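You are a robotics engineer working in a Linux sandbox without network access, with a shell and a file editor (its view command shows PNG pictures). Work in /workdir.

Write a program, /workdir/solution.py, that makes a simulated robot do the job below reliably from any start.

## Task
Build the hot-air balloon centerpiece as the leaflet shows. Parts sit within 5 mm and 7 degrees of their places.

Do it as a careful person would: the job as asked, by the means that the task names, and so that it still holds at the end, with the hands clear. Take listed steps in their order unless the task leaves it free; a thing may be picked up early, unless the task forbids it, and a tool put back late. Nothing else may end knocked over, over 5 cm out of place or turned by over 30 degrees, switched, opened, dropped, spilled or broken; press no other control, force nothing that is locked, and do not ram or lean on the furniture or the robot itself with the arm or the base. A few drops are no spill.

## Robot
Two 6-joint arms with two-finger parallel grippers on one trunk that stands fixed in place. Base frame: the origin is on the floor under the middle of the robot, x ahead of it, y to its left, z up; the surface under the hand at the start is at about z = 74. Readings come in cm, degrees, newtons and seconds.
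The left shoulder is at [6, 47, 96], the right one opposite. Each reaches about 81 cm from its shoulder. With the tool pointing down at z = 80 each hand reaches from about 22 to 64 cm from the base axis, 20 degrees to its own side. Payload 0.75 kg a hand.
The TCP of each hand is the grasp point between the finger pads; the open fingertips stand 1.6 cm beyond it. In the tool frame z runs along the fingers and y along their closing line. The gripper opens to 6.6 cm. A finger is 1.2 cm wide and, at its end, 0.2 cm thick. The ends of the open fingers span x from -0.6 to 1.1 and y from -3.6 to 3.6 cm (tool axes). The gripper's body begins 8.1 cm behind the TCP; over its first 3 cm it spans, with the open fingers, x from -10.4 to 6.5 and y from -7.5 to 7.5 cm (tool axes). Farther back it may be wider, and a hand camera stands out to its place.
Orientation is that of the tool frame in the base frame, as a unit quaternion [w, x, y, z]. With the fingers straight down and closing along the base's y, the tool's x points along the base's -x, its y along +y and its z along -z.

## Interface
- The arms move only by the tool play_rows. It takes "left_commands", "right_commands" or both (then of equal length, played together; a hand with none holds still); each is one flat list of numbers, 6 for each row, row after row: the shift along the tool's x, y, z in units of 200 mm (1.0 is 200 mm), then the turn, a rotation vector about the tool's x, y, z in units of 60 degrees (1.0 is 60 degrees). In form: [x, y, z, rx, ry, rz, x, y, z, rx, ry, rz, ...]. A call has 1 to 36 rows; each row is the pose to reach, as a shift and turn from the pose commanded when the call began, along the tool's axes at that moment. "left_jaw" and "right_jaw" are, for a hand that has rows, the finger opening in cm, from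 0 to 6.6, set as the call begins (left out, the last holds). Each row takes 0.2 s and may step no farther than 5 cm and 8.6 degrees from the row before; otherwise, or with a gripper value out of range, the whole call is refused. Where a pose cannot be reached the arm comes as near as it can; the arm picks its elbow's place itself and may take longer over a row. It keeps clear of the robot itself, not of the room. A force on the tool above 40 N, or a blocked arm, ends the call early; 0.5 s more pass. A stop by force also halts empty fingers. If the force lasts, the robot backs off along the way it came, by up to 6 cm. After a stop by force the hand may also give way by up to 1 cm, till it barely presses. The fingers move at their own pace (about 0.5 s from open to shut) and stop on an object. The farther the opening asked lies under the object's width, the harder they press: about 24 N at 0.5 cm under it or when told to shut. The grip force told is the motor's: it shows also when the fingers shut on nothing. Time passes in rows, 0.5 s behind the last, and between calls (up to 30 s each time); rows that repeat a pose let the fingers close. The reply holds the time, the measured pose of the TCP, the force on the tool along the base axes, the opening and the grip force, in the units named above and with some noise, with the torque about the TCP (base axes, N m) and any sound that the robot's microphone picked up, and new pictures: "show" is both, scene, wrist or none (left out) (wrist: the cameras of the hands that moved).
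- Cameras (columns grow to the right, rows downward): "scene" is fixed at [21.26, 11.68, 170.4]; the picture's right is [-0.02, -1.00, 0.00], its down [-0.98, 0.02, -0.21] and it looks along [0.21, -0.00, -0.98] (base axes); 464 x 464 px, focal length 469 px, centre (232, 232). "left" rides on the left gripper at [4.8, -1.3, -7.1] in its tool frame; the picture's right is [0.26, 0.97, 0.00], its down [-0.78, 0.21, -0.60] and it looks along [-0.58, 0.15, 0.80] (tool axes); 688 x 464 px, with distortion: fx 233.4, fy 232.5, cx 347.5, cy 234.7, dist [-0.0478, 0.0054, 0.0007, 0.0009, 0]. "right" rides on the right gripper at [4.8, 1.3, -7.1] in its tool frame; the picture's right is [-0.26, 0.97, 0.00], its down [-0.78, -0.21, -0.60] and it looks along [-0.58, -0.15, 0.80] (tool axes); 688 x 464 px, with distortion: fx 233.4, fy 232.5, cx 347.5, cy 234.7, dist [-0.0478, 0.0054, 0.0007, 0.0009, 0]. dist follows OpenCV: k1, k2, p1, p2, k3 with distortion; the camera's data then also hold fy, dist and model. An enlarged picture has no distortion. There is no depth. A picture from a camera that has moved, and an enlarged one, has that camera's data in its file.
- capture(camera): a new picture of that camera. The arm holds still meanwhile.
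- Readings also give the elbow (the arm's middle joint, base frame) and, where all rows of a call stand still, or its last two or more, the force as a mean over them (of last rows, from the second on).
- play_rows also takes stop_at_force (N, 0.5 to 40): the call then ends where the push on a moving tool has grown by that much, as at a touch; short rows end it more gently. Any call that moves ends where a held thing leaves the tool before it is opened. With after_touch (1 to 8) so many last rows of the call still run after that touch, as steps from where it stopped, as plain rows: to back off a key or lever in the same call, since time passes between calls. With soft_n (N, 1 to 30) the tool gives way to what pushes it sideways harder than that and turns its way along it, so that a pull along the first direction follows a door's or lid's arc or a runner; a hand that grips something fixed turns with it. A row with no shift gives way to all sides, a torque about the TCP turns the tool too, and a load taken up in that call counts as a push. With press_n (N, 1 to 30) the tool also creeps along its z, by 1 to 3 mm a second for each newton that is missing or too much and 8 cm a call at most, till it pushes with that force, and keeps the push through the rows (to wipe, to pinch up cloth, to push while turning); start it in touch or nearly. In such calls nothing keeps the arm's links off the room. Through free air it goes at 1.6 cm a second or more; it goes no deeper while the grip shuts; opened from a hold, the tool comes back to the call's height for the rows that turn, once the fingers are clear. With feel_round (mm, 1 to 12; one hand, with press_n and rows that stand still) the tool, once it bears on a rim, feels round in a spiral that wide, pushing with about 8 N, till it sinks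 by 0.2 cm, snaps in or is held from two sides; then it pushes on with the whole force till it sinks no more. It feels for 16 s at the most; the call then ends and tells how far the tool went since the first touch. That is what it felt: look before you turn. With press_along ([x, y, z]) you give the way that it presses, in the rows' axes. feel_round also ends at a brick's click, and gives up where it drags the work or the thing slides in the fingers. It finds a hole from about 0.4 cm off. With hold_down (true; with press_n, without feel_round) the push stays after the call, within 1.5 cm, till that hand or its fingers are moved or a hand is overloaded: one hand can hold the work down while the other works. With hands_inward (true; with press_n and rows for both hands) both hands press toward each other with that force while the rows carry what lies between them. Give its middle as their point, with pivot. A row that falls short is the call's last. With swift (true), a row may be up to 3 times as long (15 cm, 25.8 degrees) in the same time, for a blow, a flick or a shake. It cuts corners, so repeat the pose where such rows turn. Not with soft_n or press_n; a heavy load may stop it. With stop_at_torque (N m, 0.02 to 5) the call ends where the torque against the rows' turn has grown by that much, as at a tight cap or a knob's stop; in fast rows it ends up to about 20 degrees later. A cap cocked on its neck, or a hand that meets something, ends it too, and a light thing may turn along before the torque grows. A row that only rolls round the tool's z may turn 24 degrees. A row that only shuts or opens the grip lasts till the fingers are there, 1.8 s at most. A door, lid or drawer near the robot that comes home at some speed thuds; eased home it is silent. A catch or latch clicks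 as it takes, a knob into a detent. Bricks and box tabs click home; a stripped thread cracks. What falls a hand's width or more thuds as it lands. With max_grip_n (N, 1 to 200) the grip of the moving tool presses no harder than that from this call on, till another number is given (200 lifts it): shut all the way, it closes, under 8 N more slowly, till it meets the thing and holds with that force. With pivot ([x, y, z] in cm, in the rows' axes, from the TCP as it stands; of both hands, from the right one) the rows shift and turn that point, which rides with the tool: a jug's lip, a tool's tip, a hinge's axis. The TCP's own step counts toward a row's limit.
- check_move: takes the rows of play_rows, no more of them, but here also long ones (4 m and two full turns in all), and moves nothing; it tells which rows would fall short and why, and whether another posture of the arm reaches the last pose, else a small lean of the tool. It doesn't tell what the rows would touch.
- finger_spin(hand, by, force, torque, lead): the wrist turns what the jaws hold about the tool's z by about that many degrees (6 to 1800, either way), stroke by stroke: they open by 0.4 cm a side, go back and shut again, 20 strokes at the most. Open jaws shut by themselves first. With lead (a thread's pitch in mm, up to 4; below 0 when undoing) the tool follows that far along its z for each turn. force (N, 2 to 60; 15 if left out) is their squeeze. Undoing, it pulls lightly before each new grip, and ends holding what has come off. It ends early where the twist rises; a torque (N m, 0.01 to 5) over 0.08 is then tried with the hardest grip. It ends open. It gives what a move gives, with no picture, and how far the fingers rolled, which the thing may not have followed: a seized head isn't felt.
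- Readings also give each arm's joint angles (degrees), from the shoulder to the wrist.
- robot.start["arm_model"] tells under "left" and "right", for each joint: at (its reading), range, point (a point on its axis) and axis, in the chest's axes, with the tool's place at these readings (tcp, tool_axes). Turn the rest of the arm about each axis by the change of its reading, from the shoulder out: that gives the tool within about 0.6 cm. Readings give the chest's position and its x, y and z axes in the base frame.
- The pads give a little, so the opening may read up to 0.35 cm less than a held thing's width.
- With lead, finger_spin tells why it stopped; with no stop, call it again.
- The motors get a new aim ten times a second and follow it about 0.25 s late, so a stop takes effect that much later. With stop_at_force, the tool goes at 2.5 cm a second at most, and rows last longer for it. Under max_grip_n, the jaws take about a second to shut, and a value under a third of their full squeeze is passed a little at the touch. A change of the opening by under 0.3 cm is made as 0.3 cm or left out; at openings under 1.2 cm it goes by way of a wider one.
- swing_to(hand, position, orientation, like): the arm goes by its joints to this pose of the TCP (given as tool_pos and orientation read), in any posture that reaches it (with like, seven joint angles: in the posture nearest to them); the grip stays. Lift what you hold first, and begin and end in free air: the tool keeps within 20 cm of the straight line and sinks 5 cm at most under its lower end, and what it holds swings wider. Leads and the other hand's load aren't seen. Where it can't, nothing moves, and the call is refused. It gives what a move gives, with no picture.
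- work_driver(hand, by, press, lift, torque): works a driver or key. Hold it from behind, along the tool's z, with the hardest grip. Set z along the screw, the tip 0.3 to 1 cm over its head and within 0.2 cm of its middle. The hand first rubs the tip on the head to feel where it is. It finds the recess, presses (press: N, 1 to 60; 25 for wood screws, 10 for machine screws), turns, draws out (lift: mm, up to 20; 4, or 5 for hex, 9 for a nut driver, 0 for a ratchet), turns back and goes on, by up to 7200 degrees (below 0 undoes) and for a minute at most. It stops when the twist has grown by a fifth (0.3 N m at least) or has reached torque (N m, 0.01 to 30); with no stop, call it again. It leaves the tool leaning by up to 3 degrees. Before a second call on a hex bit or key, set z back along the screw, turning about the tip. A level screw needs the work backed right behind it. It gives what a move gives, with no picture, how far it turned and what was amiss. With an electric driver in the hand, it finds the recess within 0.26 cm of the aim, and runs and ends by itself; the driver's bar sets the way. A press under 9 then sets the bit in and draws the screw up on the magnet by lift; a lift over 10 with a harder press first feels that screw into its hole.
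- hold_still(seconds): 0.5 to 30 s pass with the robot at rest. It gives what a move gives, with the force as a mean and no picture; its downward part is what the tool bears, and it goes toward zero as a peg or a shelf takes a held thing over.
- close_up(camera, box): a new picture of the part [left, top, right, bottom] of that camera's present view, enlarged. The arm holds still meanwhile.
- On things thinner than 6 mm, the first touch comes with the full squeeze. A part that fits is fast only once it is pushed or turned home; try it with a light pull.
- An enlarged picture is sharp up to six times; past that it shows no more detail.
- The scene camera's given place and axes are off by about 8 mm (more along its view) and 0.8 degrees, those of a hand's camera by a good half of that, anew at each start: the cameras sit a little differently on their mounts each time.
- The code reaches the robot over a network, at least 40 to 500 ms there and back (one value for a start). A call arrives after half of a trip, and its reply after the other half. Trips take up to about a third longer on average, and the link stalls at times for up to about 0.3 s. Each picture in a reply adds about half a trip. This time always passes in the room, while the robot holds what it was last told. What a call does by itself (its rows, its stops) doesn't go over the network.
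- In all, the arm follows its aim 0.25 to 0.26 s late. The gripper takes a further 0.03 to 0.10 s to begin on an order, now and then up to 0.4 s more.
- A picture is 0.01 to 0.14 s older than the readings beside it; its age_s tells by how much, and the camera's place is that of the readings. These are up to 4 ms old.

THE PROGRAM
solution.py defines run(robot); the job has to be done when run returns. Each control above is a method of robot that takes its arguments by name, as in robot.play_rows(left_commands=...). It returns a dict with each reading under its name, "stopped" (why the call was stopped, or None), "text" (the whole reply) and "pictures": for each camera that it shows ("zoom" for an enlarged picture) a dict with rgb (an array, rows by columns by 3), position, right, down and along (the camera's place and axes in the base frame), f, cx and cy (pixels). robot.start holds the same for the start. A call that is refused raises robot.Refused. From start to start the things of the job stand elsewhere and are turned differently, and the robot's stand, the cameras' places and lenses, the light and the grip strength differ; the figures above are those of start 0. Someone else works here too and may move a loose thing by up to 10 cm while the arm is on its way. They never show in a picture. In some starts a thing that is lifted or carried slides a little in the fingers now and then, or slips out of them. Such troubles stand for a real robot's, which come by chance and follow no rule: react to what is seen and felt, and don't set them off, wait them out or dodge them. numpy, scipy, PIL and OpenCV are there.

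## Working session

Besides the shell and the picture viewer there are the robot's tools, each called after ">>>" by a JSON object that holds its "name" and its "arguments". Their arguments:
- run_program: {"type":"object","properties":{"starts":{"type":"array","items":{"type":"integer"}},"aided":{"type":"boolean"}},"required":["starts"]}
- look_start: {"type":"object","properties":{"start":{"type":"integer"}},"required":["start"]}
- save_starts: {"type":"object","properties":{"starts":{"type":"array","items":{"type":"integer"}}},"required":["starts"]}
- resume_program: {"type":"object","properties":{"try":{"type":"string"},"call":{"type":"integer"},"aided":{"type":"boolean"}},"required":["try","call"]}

Start 0 reads:
t: 0.0
left_tool_pos: [34.75, 34.7, 106.25]
left_orientation: [-0.01, 0.0, 1.0, 0.004]
left_contact_force: [0.6, 0.1, 0.3]
left_moment: [0.04, -0.01, 0.02]
left_finger_gap: 6.59
left_grip_force: 0.0
left_joint angles: [23.2, -8.1, 0.0, 98.7, 0.0, 90.6, 23.1]
left_elbow: [7.6, 46.31, 126.51]
right_tool_pos: [28.76, -1.19, 105.12]
right_orientation: [-0.005, -0.005, 1.0, -0.011]
right_contact_force: [0.2, 0.5, 0.5]
right_moment: [0.0, -0.01, -0.04]
right_finger_gap: 6.59
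right_grip_force: 0.0
right_joint angles: [63.6, 37.6, 0.0, 35.1, 0.1, 108.8, 63.1]
right_elbow: [16.21, -26.41, 116.1]
chest position: [-0.0, -0.02, 95.98]
chest axes: [[1.0, 0.0, 0.0], [0.0, 1.0, 0.0], [0.0, 0.0, 1.0]]
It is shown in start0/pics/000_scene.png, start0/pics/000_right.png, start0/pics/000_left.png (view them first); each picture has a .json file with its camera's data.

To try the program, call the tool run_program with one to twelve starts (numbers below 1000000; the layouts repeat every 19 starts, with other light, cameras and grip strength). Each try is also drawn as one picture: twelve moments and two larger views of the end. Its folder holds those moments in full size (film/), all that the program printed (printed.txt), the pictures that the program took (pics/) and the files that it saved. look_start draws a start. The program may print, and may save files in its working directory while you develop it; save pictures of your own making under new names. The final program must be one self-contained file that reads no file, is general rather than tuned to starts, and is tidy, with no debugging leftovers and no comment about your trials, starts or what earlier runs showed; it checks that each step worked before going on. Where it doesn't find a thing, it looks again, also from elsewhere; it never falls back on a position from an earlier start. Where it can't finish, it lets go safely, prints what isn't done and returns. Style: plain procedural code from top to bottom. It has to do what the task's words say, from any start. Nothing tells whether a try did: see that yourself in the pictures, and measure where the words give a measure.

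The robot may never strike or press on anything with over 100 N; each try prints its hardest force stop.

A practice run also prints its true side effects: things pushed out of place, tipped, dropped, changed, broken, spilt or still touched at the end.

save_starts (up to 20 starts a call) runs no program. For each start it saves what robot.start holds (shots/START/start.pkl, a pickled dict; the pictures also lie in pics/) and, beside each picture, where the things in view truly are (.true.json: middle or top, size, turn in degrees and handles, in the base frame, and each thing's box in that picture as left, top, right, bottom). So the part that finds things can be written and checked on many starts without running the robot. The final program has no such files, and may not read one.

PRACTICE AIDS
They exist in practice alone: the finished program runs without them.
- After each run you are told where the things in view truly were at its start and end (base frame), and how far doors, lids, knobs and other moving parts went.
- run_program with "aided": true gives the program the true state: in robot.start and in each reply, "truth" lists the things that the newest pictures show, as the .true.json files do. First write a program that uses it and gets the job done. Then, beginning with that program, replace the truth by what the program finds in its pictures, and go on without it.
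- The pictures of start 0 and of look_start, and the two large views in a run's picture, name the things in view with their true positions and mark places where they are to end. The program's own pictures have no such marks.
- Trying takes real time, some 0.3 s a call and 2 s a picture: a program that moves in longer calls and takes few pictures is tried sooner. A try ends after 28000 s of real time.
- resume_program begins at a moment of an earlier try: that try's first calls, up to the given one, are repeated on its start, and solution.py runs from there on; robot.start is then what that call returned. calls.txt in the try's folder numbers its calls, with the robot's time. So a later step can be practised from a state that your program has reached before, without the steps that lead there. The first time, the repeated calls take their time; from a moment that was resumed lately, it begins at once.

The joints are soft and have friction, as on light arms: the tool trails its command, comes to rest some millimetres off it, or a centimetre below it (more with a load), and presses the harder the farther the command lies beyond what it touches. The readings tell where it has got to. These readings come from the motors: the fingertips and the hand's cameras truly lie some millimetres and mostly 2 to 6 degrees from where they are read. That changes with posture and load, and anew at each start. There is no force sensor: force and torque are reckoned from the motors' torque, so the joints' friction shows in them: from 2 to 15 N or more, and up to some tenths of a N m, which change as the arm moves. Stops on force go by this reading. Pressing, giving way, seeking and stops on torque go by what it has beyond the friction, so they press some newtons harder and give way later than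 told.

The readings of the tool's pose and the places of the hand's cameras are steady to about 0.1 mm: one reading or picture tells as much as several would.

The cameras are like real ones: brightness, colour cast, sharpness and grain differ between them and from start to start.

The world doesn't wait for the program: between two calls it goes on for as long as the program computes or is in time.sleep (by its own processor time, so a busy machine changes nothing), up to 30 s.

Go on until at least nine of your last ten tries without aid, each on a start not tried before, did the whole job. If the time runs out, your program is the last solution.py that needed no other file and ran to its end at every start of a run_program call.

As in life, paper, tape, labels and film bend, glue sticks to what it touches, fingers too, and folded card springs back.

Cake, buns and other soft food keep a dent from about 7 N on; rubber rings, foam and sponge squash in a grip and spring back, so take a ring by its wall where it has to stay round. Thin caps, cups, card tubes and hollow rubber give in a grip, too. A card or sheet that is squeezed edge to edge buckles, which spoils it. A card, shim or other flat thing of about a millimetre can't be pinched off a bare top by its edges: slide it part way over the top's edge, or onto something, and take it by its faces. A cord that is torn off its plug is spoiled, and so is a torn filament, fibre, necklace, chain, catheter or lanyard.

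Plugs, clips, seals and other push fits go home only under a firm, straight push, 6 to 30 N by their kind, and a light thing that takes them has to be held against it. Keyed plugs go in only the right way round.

```bash
cd /workdir; ls -laR . | head -50; cat start0/pics/*.json; nproc; python3 -c "import cv2, scipy, numpy; print(cv2.__version__, scipy.__version__, numpy.__version__)"
```

```text
.:
total 16
drwxr-xr-x  4 agent agent 4096 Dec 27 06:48 .
drwxr-xr-x 22 root  root  4096 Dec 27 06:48 ..
drwxr-xr-x  2 agent agent 4096 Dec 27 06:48 pics
drwxr-xr-x  3 agent agent 4096 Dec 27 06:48 start0

./pics:
total 8
drwxr-xr-x 2 agent agent 4096 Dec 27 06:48 .
drwxr-xr-x 4 agent agent 4096 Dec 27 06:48 ..

./start0:
total 12
drwxr-xr-x 3 agent agent 4096 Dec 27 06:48 .
drwxr-xr-x 4 agent agent 4096 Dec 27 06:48 ..
drwxr-xr-x 2 agent agent 4096 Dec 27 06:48 pics

./start0/pics:
total 1116
drwxr-xr-x 2 agent agent   4096 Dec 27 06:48 .
drwxr-xr-x 3 agent agent   4096 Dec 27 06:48 ..
-rw-r--r-- 1 agent agent    274 Jan  1  1970 000_left.json
-rw-r--r-- 1 agent agent 433136 Jan  1  1970 000_left.png
-rw-r--r-- 1 agent agent    275 Jan  1  1970 000_right.json
-rw-r--r-- 1 agent agent 376695 Jan  1  1970 000_right.png
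-rw-r--r-- 1 agent agent    196 Jan  1  1970 000_scene.json
-rw-r--r-- 1 agent agent 307600 Jan  1  1970 000_scene.png
{"position": [30.13, 33.25, 113.43], "right": [-0.2556, 0.9667, 0.0117], "down": [0.7857, 0.2007, 0.5852], "along": [0.5633, 0.1588, -0.8108], "f": 233.4, "cx": 347.5, "cy": 234.7, "fy": 232.5, "dist": [-0.0478, 0.0054, 0.0007, 0.0009, 0], "model": "radial", "age_s": 0.077}{"position": [24.05, 0.27, 112.32], "right": [0.2474, 0.9686, -0.0241], "down": [0.7832, -0.1852, 0.5936], "along": [0.5705, -0.1657, -0.8044], "f": 233.4, "cx": 347.5, "cy": 234.7, "fy": 232.5, "dist": [-0.0478, 0.0054, 0.0007, 0.0009, 0], "model": "radial", "age_s": 0.084}{"position": [21.26, 11.68, 170.4], "right": [-0.0222, -0.9998, 0.0], "down": [-0.9768, 0.0217, -0.2129], "along": [0.2128, -0.0047, -0.9771], "f": 469.3, "cx": 232.0, "cy": 232.0, "age_s": 0.088}2
4.12.0 1.16.1 2.3.5
```

View /workdir/start0/pics/000_scene.png

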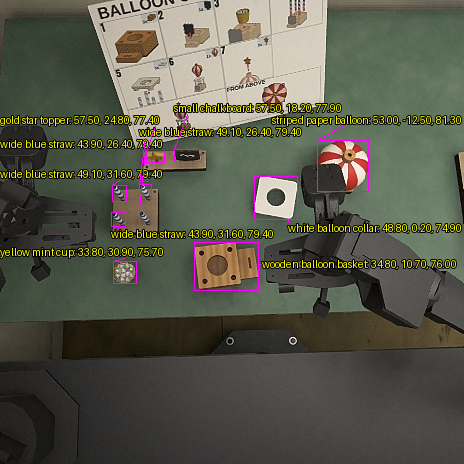

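View /workdir/start0/pics/000_right.png

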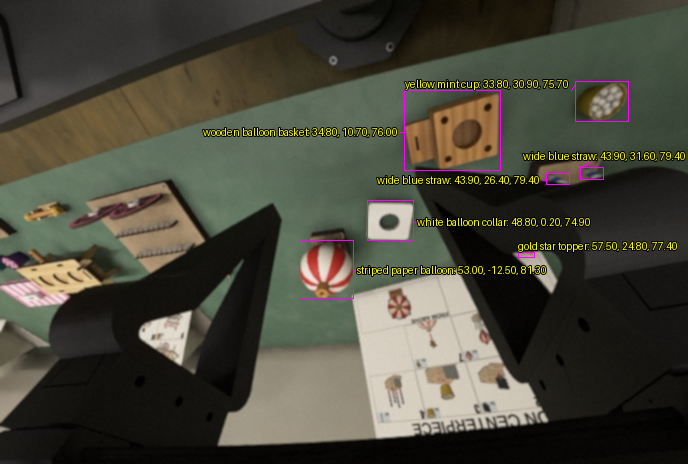

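View /workdir/start0/pics/000_left.png

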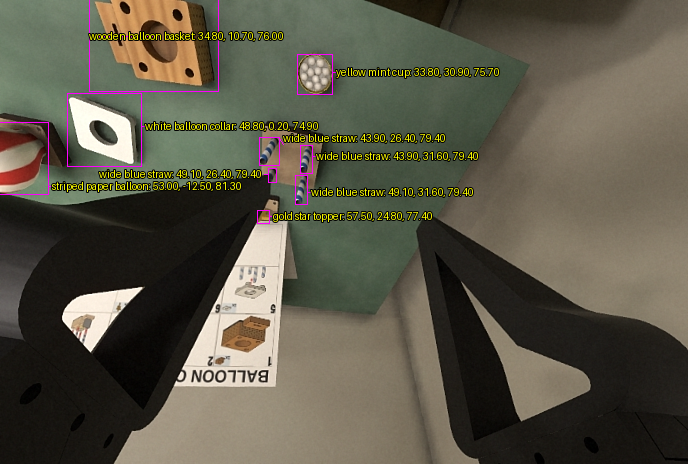

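```bash
cd /workdir; cat > solution.py <<'EOF'
import numpy as np
from PIL import Image
def run(robot):
    s = robot.start
    for k,v in s.items():
        if k not in ('pictures',):
            print(k, repr(v)[:3000])
    for name,box in [('leaf',[85,0,335,150]),('a',[90,0,170,80]),('b',[155,0,235,80]),('c',[210,0,290,80]),('d',[260,0,340,80]),('e',[105,50,185,130]),('f',[160,45,240,125]),('g',[220,40,300,120]),('h',[120,90,200,170]),('basket',[185,225,265,305]),('straws',[95,165,175,245]),('board',[135,120,215,200]),('balloon',[305,125,385,205]),('collar',[240,160,320,240]),('cup',[85,230,165,310])]:
        r = robot.close_up(camera='scene', box=box)
        p = r['pictures']['zoom']
        print(name, p['rgb'].shape, {k:v for k,v in p.items() if k!='rgb'})
    print(r['text'])
    print(r.keys())
EOF
```

```text
(no output)
```

>>> {"name": "run_program", "arguments": {"starts": [0], "aided": true}}

```text
start 0: the program ran to its end; ended at 1 s after 15 calls; force stops 0; side effects: none; picture: runs/001_start0/film.png
truly, at the start (base frame, cm): wooden balloon basket middle [34.8, 10.7, 76.0], turned 6.0 degrees; yellow mint cup middle [33.8, 30.9, 75.7], turned 61.0 degrees; wide blue straw middle [43.9, 31.6, 79.4], turned -90.0 degrees; wide blue straw middle [49.1, 31.6, 79.4], turned -90.0 degrees; wide blue straw middle [43.9, 26.4, 79.4], turned -90.0 degrees; wide blue straw middle [49.1, 26.4, 79.4], turned -90.0 degrees; white balloon collar middle [48.8, 0.2, 74.9], turned 168.0 degrees; striped paper balloon middle [53.0, -12.5, 81.3], turned -90.0 degrees; gold star topper middle [57.5, 24.8, 77.4], turned -90.0 degrees; small chalkboard middle [57.5, 18.2, 77.9], turned -90.0 degrees
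truly, at the end (base frame, cm): wooden balloon basket middle [34.8, 10.7, 76.0], turned 6.0 degrees; yellow mint cup middle [33.8, 30.9, 75.7], turned 61.0 degrees; wide blue straw middle [43.9, 31.6, 79.4], turned -90.0 degrees; wide blue straw middle [49.1, 31.6, 79.4], turned -90.0 degrees; wide blue straw middle [43.9, 26.4, 79.4], turned -90.0 degrees; wide blue straw middle [49.1, 26.4, 79.4], turned -90.0 degrees; white balloon collar middle [48.8, 0.2, 74.9], turned 168.0 degrees; striped paper balloon middle [53.0, -12.5, 81.3], turned -90.0 degrees; gold star topper middle [57.5, 24.8, 77.4], turned -90.0 degrees; small chalkboard middle [57.5, 18.2, 77.9], turned -90.0 degrees
-0.9771]), 'f': 2721.8, 'cx': 736.6, 'cy': 1055.6, 'age_s': 0.072}
f (464, 464, 3) {'position': array([ 21.26,  11.68, 170.4 ]), 'right': array([-0.0222, -0.9998,  0.    ]), 'down': array([-0.9768,  0.0217, -0.2129]), 'along': array([ 0.2128, -0.0047, -0.9771]), 'f': 2721.8, 'cx': 417.6, 'cy': 1084.6, 'age_s': 0.095}
g (464, 464, 3) {'position': array([ 21.26,  11.68, 170.4 ]), 'right': array([-0.0222, -0.9998,  0.    ]), 'down': array([-0.9768,  0.0217, -0.2129]), 'along': array([ 0.2128, -0.0047, -0.9771]), 'f': 2721.8, 'cx': 69.6, 'cy': 1113.6, 'age_s': 0.075}
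h (464, 464, 3) {'position': array([ 21.26,  11.68, 170.4 ]), 'right': array([-0.0222, -0.9998,  0.    ]), 'down': array([-0.9768,  0.0217, -0.2129]), 'along': array([ 0.2128, -0.0047, -0.9771]), 'f': 2721.8, 'cx': 649.6, 'cy': 823.6, 'age_s': 0.085}
basket (464, 464, 3) {'position': array([ 21.26,  11.68, 170.4 ]), 'right': array([-0.0222, -0.9998,  0.    ]), 'down': array([-0.9768,  0.0217, -0.2129]), 'along': array([ 0.2128, -0.0047, -0.9771]), 'f': 2721.8, 'cx': 272.6, 'cy': 40.6, 'age_s': 0.075}
straws (464, 464, 3) {'position': array([ 21.26,  11.68, 170.4 ]), 'right': array([-0.0222, -0.9998,  0.    ]), 'down': array([-0.9768,  0.0217, -0.2129]), 'along': array([ 0.2128, -0.0047, -0.9771]), 'f': 2721.8, 'cx': 794.6, 'cy': 388.6, 'age_s': 0.089}
board (464, 464, 3) {'position': array([ 21.26,  11.68, 170.4 ]), 'right': array([-0.0222, -0.9998,  0.    ]), 'down': array([-0.9768,  0.0217, -0.2129]), 'along': array([ 0.2128, -0.0047, -0.9771]), 'f': 2721.8, 'cx': 562.6, 'cy': 649.6, 'age_s': 0.079}
balloon (464, 464, 3) {'position': array([ 21.26,  11.68, 170.4 ]), 'right': array([-0.0222, -0.9998,  0.    ]), 'down': array([-0.9768,  0.0217, -0.2129]), 'along': array([ 0.2128, -0.0047, -0.9771]), 'f': 2721.8, 'cx': -423.4, 'cy': 620.6, 'age_s': 0.069}
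collar (464, 464, 3) {'position': array([ 21.26,  11.68, 170.4 ]), 'right': array([-0.0222, -0.9998,  0.    ]), 'down': array([-0.9768,  0.0217, -0.2129]), 'along': array([ 0.2128, -0.0047, -0.9771]), 'f': 2721.8, 'cx': -46.4, 'cy': 417.6, 'age_s': 0.092}
cup (464, 464, 3) {'position': array([ 21.26,  11.68, 170.4 ]), 'right': array([-0.0222, -0.9998,  0.    ]), 'down': array([-0.9768,  0.0217, -0.2129]), 'along': array([ 0.2128, -0.0047, -0.9771]), 'f': 2721.8, 'cx': 852.6, 'cy': 11.6, 'age_s': 0.082}
5.80 times; it has an f, cx and cy of its own
dict_keys(['stopped', 'text', '5.80 times; it has an f, cx and cy of its own', 'truth', 'pictures'])
```

>>> {"name": "save_starts", "arguments": {"starts": [0,1,2,3,4,5,6,7,8,9,10,11,12,13,14,15,16,17,18]}}

```text
shots/0: start.pkl, pics/000_scene.true.json, pics/000_right.true.json, pics/000_left.true.json
shots/1: start.pkl, pics/000_scene.true.json, pics/000_right.true.json, pics/000_left.true.json
shots/2: start.pkl, pics/000_scene.true.json, pics/000_right.true.json, pics/000_left.true.json
shots/3: start.pkl, pics/000_scene.true.json, pics/000_right.true.json, pics/000_left.true.json
shots/4: start.pkl, pics/000_scene.true.json, pics/000_right.true.json, pics/000_left.true.json
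shots/5: start.pkl, pics/000_scene.true.json, pics/000_right.true.json, pics/000_left.true.json
shots/6: start.pkl, pics/000_scene.true.json, pics/000_right.true.json, pics/000_left.true.json
shots/7: start.pkl, pics/000_scene.true.json, pics/000_right.true.json, pics/000_left.true.json
shots/8: start.pkl, pics/000_scene.true.json, pics/000_right.true.json, pics/000_left.true.json
shots/9: start.pkl, pics/000_scene.true.json, pics/000_right.true.json, pics/000_left.true.json
shots/10: start.pkl, pics/000_scene.true.json, pics/000_right.true.json, pics/000_left.true.json
shots/11: start.pkl, pics/000_scene.true.json, pics/000_right.true.json, pics/000_left.true.json
shots/12: start.pkl, pics/000_scene.true.json, pics/000_right.true.json, pics/000_left.true.json
shots/13: start.pkl, pics/000_scene.true.json, pics/000_right.true.json, pics/000_left.true.json
shots/14: start.pkl, pics/000_scene.true.json, pics/000_right.true.json, pics/000_left.true.json
shots/15: start.pkl, pics/000_scene.true.json, pics/000_right.true.json, pics/000_left.true.json
shots/16: start.pkl, pics/000_scene.true.json, pics/000_right.true.json, pics/000_left.true.json
shots/17: start.pkl, pics/000_scene.true.json, pics/000_right.true.json, pics/000_left.true.json
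shots/18: start.pkl, pics/000_scene.true.json, pics/000_right.true.json, pics/000_left.true.json
```

```bash
cd /workdir; ls -R runs/001_start0; head -c 9000 runs/001_start0/printed.txt; cat shots/0/pics/000_scene.true.json
```

```text
runs/001_start0:
calls.txt
film
film.png
pics
printed.txt
solution.py

runs/001_start0/film:
00_0s.png
01_0s.png
02_0s.png
03_0s.png
04_0s.png
05_0s.png
06_1s.png
07_1s.png
08_1s.png
09_1s.png
10_1s.png
11_1s.png

runs/001_start0/pics:
000_left.json
000_left.png
000_right.json
000_right.png
000_scene.json
000_scene.png
001_zoom.json
001_zoom.png
002_zoom.json
002_zoom.png
003_zoom.json
003_zoom.png
004_zoom.json
004_zoom.png
005_zoom.json
005_zoom.png
006_zoom.json
006_zoom.png
007_zoom.json
007_zoom.png
008_zoom.json
008_zoom.png
009_zoom.json
009_zoom.png
010_zoom.json
010_zoom.png
011_zoom.json
011_zoom.png
012_zoom.json
012_zoom.png
013_zoom.json
013_zoom.png
014_zoom.json
014_zoom.png
015_zoom.json
015_zoom.png
stopped None
text 't: 0.0\nleft_tool_pos: [34.75, 34.7, 106.25]\nleft_orientation: [-0.01, 0.0, 1.0, 0.004]\nleft_contact_force: [0.6, 0.1, 0.3]\nleft_moment: [0.04, -0.01, 0.02]\nleft_finger_gap: 6.59\nleft_grip_force: 0.0\nleft_joint angles: [23.2, -8.1, 0.0, 98.7, 0.0, 90.6, 23.1]\nleft_elbow: [7.6, 46.31, 126.51]\nright_tool_pos: [28.76, -1.19, 105.12]\nright_orientation: [-0.005, -0.005, 1.0, -0.011]\nright_contact_force: [0.2, 0.5, 0.5]\nright_moment: [0.0, -0.01, -0.04]\nright_finger_gap: 6.59\nright_grip_force: 0.0\nright_joint angles: [63.6, 37.6, 0.0, 35.1, 0.1, 108.8, 63.1]\nright_elbow: [16.21, -26.41, 116.1]\nchest position: [-0.0, -0.02, 95.98]\nchest axes: [[1.0, 0.0, 0.0], [0.0, 1.0, 0.0], [0.0, 0.0, 1.0]]'
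t 0.0
left_tool_pos [34.75, 34.7, 106.25]
left_orientation [-0.01, 0.0, 1.0, 0.004]
left_contact_force [0.6, 0.1, 0.3]
left_moment [0.04, -0.01, 0.02]
left_finger_gap 6.59
left_grip_force 0.0
left_joint angles [23.2, -8.1, 0.0, 98.7, 0.0, 90.6, 23.1]
left_elbow [7.6, 46.31, 126.51]
right_tool_pos [28.76, -1.19, 105.12]
right_orientation [-0.005, -0.005, 1.0, -0.011]
right_contact_force [0.2, 0.5, 0.5]
right_moment [0.0, -0.01, -0.04]
right_finger_gap 6.59
right_grip_force 0.0
right_joint angles [63.6, 37.6, 0.0, 35.1, 0.1, 108.8, 63.1]
right_elbow [16.21, -26.41, 116.1]
chest position [-0.0, -0.02, 95.98]
chest axes [[1.0, 0.0, 0.0], [0.0, 1.0, 0.0], [0.0, 0.0, 1.0]]
truth [{'name': 'wooden balloon basket', 'centre': [34.8, 10.7, 76.0], 'size': [8.2, 11.9, 4.0], 'yaw': 6.0, 'tilt': 0, 'foot_top_z': [74.0, 78.0]}, {'name': 'yellow mint cup', 'centre': [33.8, 30.9, 75.7], 'size': [4.4, 4.4, 3.4], 'yaw': 61.0, 'tilt': 0, 'foot_top_z': [74.0, 77.4]}, {'name': 'wide blue straw', 'centre': [43.9, 31.6, 79.4], 'size': [1.0, 1.0, 9.6], 'yaw': -90.0, 'tilt': 0, 'foot_top_z': [74.6, 84.2]}, {'name': 'wide blue straw', 'centre': [49.1, 31.6, 79.4], 'size': [1.0, 1.0, 9.6], 'yaw': -90.0, 'tilt': 0, 'foot_top_z': [74.6, 84.2]}, {'name': 'wide blue straw', 'centre': [43.9, 26.4, 79.4], 'size': [1.0, 1.0, 9.6], 'yaw': -90.0, 'tilt': 0, 'foot_top_z': [74.6, 84.2]}, {'name': 'wide blue straw', 'centre': [49.1, 26.4, 79.4], 'size': [1.0, 1.0, 9.6], 'yaw': -90.0, 'tilt': 0, 'foot_top_z': [74.6, 84.2]}, {'name': 'white balloon collar', 'centre': [48.8, 0.2, 74.9], 'size': [8.0, 8.0, 1.8], 'yaw': 168.0, 'tilt': 0, 'foot_top_z': [74.0, 75.8]}, {'name': 'striped paper balloon', 'centre': [53.0, -12.5, 81.3], 'size': [10.0, 10.0, 13.2], 'yaw': -90.0, 'tilt': 0, 'foot_top_z': [74.7, 87.9]}, {'name':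 'gold star topper', 'centre': [57.5, 24.8, 77.4], 'size': [3.6, 0.7, 5.6], 'yaw': -90.0, 'tilt': 0, 'foot_top_z': [74.6, 80.2]}, {'name': 'small chalkboard', 'centre': [57.5, 18.2, 77.9], 'size': [5.4, 0.4, 6.4], 'yaw': -90.0, 'tilt': 0, 'foot_top_z': [74.7, 81.1]}]
arm_model {'left': {'at': [23.17, -8.05, 0.0, 98.66, -0.02, 90.59, 23.08], 'range': [[-175.0, 175.0], [-104.0, 70.0], [0.0, 0.0], [2.0, 178.0], [-175.0, 175.0], [-105.0, 126.0], [-175.0, 175.0]], 'point': [[6.0, 47.0, -4.8], [6.0, 47.0, 0.0], [6.0, 47.0, 0.0], [7.56, 46.33, 30.54], [25.94, 38.47, 30.33], [35.14, 34.53, 30.22], [34.94, 34.62, 19.75]], 'axis': [[0.0, 0.0, -1.0], [0.3934, 0.9194, 0.0], [0.0, 0.0, 0.0], [0.3934, 0.9194, 0.0], [-0.9193, 0.3934, 0.0106], [0.3934, 0.9194, 0.0003], [0.0191, -0.0086, 0.9998]], 'slides': [False, False, False, False, False, False, False], 'tcp': [34.76, 34.7, 10.25], 'tool_axes': [[-0.9998, 0.0006, 0.0184], [0.0008, 1.0, 0.0086], [-0.0184, 0.0086, -0.9998]]}, 'right': {'at': [63.58, 37.57, 0.0, 35.07, 0.07, 108.76, 63.08], 'range': [[-175.0, 175.0], [-104.0, 70.0], [0.0, 0.0], [2.0, 178.0], [-175.0, 175.0], [-105.0, 126.0], [-175.0, 175.0]], 'point': [[6.0, -47.0, -4.81], [6.0, -47.0, 0.0], [6.0, -47.0, 0.0], [16.24, -26.39, 20.15], [24.74, -9.3, 26.11], [28.98, -0.75, 29.1], [28.86, -0.97, 18.63]], 'axis': [[0.0, 0.0, 1.0], [-0.8955, 0.445, 0.0], [0.0, 0.0, 0.0], [-0.8955, 0.445, 0.0], [0.4247, 0.8547, 0.2983], [-0.8957, 0.4447, 0.0011], [-0.0119, -0.0214, -0.9997]], 'slides': [False, False, False, False, False, False, False], 'tcp': [28.75, -1.18, 9.13], 'tool_axes': [[-0.9999, -0.0081, 0.0113], [-0.0084, 0.9997, -0.0213], [-0.0111, -0.0214, -0.9997]]}}
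leaf (464, 464, 3) {'position': array([ 21.26,  11.68, 170.4 ]), 'right': array([-0.0222, -0.9998,  0.    ]), 'down': array([-0.9768,  0.0217, -0.2129]), 'along': array([ 0.2128, -0.0047, -0.9771]), 'f': 871.0, 'cx': 272.8, 'cy': 430.6, 'age_s': 0.088}
a (464, 464, 3) {'position': array([ 21.26,  11.68, 170.4 ]), 'right': array([-0.0222, -0.9998,  0.    ]), 'down': array([-0.9768,  0.0217, -0.2129]), 'along': array([ 0.2128, -0.0047, -0.9771]), 'f': 2721.8, 'cx': 823.6, 'cy': 1345.6, 'age_s': 0.078}
b (464, 464, 3) {'position': array([ 21.26,  11.68, 170.4 ]), 'right': array([-0.0222, -0.9998,  0.    ]), 'down': array([-0.9768,  0.0217, -0.2129]), 'along': array([ 0.2128, -0.0047, -0.9771]), 'f': 2721.8, 'cx': 446.6, 'cy': 1345.6, 'age_s': 0.078}
c (464, 464, 3) {'position': array([ 21.26,  11.68, 170.4 ]), 'right': array([-0.0222, -0.9998,  0.    ]), 'down': array([-0.9768,  0.0217, -0.2129]), 'along': array([ 0.2128, -0.0047, -0.9771]), 'f': 2721.8, 'cx': 127.6, 'cy': 1345.6, 'age_s': 0.068}
d (464, 464, 3) {'position': array([ 21.26,  11.68, 170.4 ]), 'right': array([-0.0222, -0.9998,  0.    ]), 'down': array([-0.9768,  0.0217, -0.2129]), 'along': array([ 0.2128, -0.0047, -0.9771]), 'f': 2721.8, 'cx': -162.4, 'cy': 1345.6, 'age_s': 0.092}
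e (464, 464, 3) {'position': array([ 21.26,  11.68, 170.4 ]), 'right': array([-0.0222, -0.9998,  0.    ]), 'down': array([-0.9768,  0.0217, -0.2129]), 'along': array([ 0.2128, -0.0047, -0.9771]), 'f': 2721.8, 'cx': 736.6, 'cy': 1055.6, 'age_s': 0.072}
f (464, 464, 3) {'position': array([ 21.26,  11.68, 170.4 ]), 'right': array([-0.0222, -0.9998,  0.    ]), 'down': array([-0.9768,  0.0217, -0.2129]), 'along': array([ 0.2128, -0.0047, -0.9771]), 'f': 2721.8, 'cx': 417.6, 'cy': 1084.6, 'age_s': 0.095}
g (464, 464, 3) {'position': array([ 21.26,  11.68, 170.4 ]), 'right': array([-0.0222, -0.9998,  0.    ]), 'down': array([-0.9768,  0.0217, -0.2129]), 'along': array([ 0.2128, -0.0047, -0.9771]), 'f': 2721.8, 'cx': 69.6, 'cy': 1113.6, 'age_s': 0.075}
h (464, 464, 3) {'position': array([ 21.26,  11.68, 170.4 ]), 'right': array([-0.0222, -0.9998,  0.    ]), 'down': array([-0.9768,  0.0217, -0.2129]), 'along': array([ 0.2128, -0.0047, -0.9771]), 'f': 2721.8, 'cx': 649.6, 'cy': 823.6, 'age_s': 0.085}
basket (464, 464, 3) {'position': array([ 21.26,  11.68, 170.4 ]), 'right': array([-0.0222, -0.9998,  0.    ]), 'down': array([-0.9768,  0.0217, -0.2129]), 'along': array([ 0.2128, -0.0047, -0.9771]), 'f': 2721.8, 'cx': 272.6, 'cy': 40.6, 'age_s': 0.075}
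straws (464, 464, 3) {'position': array([ 21.26,  11.68, 170.4 ]), 'right': array([-0.0222, -0.9998,  0.    ]), 'down': array([-0.9768,  0.0217, -0.2129]), 'along': array([ 0.2128, -0.0047, -0.9771]), 'f': 2721.8, 'cx': 794.6, 'cy': 388.6, 'age_s': 0.089}
board (464, 464, 3) {'position': array([ 21.26,  11.68, 170.4 ]), 'right': array([-0.0222, -0.9998,  0.    ]), 'down': array([-0.9768,  0.0217, -0.2129]), 'along': array([ 0.2128, -0.0047, -0.9771]), 'f': 2721.8, 'cx': 562.6, 'cy': 649.6, 'age_s': 0.079}
balloon (464, 464, 3) {'position': array([ 21.26,  11.68, 170.4 ]), 'right': array([-0.0222, -0.9998,  0.    ]), 'down': array([-0.9768,  0.0217, -0.2129]), 'along': array([ 0.2128, -0.0047, -0.9771]), 'f': 2721.8, 'cx': -423.4, 'cy': 620.6, 'age_s': 0.069}
collar (464, 464, 3) {'position': array([ 21.26,  11.68, 170.4 ]), 'right': array([-0.0222, -0.9998,  0.    ]), 'down': array([-0.9768,  0.0217, -0.2129]), 'along': array([ 0.2128, -0.0047, -0.9771]), 'f': 2721.8, 'cx': -46.4, 'cy': 417.6, 'age_s': 0.092}
cup (464, 464, 3) {'position': array([ 21.26,  11.68, 170.4 ]), 'right': array([-0.0222, -0.9998,  0.    ]), 'down': array([-0.9768,  0.0217, -0.2129]), 'along': array([ 0.2128, -0.0047, -0.9771]), 'f': 2721.8, 'cx': 852.6, 'cy': 11.6, 'age_s': 0.082}
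5.80 times; it has an f, cx and cy of its own
dict_keys(['stopped', 'text', '5.80 times; it has an f, cx and cy of its own', 'truth', 'pictures'])
{"time_s": 0.0, "things": [{"name": "wooden balloon basket", "centre": [34.8, 10.7, 76.0], "size": [8.2, 11.9, 4.0], "yaw": 6.0, "tilt": 0, "foot_top_z": [74.0, 78.0], "box": [194, 242, 258, 290]}, {"name": "yellow mint cup", "centre": [33.8, 30.9, 75.7], "size": [4.4, 4.4, 3.4], "yaw": 61.0, "tilt": 0, "foot_top_z": [74.0, 77.4], "box": [113, 261, 136, 283]}, {"name": "wide blue straw", "centre": [43.9, 31.6, 79.4], "size": [1.0, 1.0, 9.6], "yaw": -90.0, "tilt": 0, "foot_top_z": [74.6, 84.2], "box": [111, 212, 125, 226]}, {"name": "wide blue straw", "centre": [49.1, 31.6, 79.4], "size": [1.0, 1.0, 9.6], "yaw": -90.0, "tilt": 0, "foot_top_z": [74.6, 84.2], "box": [112, 185, 126, 201]}, {"name": "wide blue straw", "centre": [43.9, 26.4, 79.4], "size": [1.0, 1.0, 9.6], "yaw": -90.0, "tilt": 0, "foot_top_z": [74.6, 84.2], "box": [139, 211, 151, 225]}, {"name": "wide blue straw", "centre": [49.1, 26.4, 79.4], "size": [1.0, 1.0, 9.6], "yaw": -90.0, "tilt": 0, "foot_top_z": [74.6, 84.2], "box": [139, 184, 151, 201]}, {"name": "white balloon collar", "centre": [48.8, 0.2, 74.9], "size": [8.0, 8.0, 1.8], "yaw": 168.0, "tilt": 0, "foot_top_z": [74.0, 75.8], "box": [254, 176, 297, 219]}, {"name": "striped paper balloon", "centre": [53.0, -12.5, 81.3], "size": [10.0, 10.0, 13.2], "yaw": -90.0, "tilt": 0, "foot_top_z": [74.7, 87.9], "box": [317, 140, 368, 191]}, {"name": "gold star topper", "centre": [57.5, 24.8, 77.4], "size": [3.6, 0.7, 5.6], "yaw": -90.0, "tilt": 0, "foot_top_z": [74.6, 80.2], "box": [146, 151, 164, 162]}, {"name": "small chalkboard", "centre": [57.5, 18.2, 77.9], "size": [5.4, 0.4, 6.4], "yaw": -90.0, "tilt": 0, "foot_top_z":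 [74.7, 81.1], "box": [174, 149, 201, 161]}]}
```

```bash
cd /workdir; cat > mont.py <<'EOF'
import sys
from PIL import Image
def mont(files, out, cols, scale=1.0):
    ims=[Image.open(f).convert('RGB') for f in files]
    w=max(i.width for i in ims); h=max(i.height for i in ims)
    rows=(len(ims)+cols-1)//cols
    M=Image.new('RGB',(w*cols,h*rows))
    for k,i in enumerate(ims): M.paste(i,((k%cols)*w,(k//cols)*h))
    if scale!=1: M=M.resize((int(M.width*scale),int(M.height*scale)),Image.LANCZOS)
    M.save(out)
if __name__=='__main__':
    mont(sys.argv[4:], sys.argv[1], int(sys.argv[2]), float(sys.argv[3]))
EOF
mkdir -p tmp; P=runs/001_start0/pics; python3 mont.py tmp/m1.png 4 1 $P/00[2-9]_zoom.png; python3 mont.py tmp/m2.png 3 1 $P/01[0-5]_zoom.png; python3 mont.py tmp/m0.png 1 2 $P/001_zoom.png
```

```text
(no output)
```

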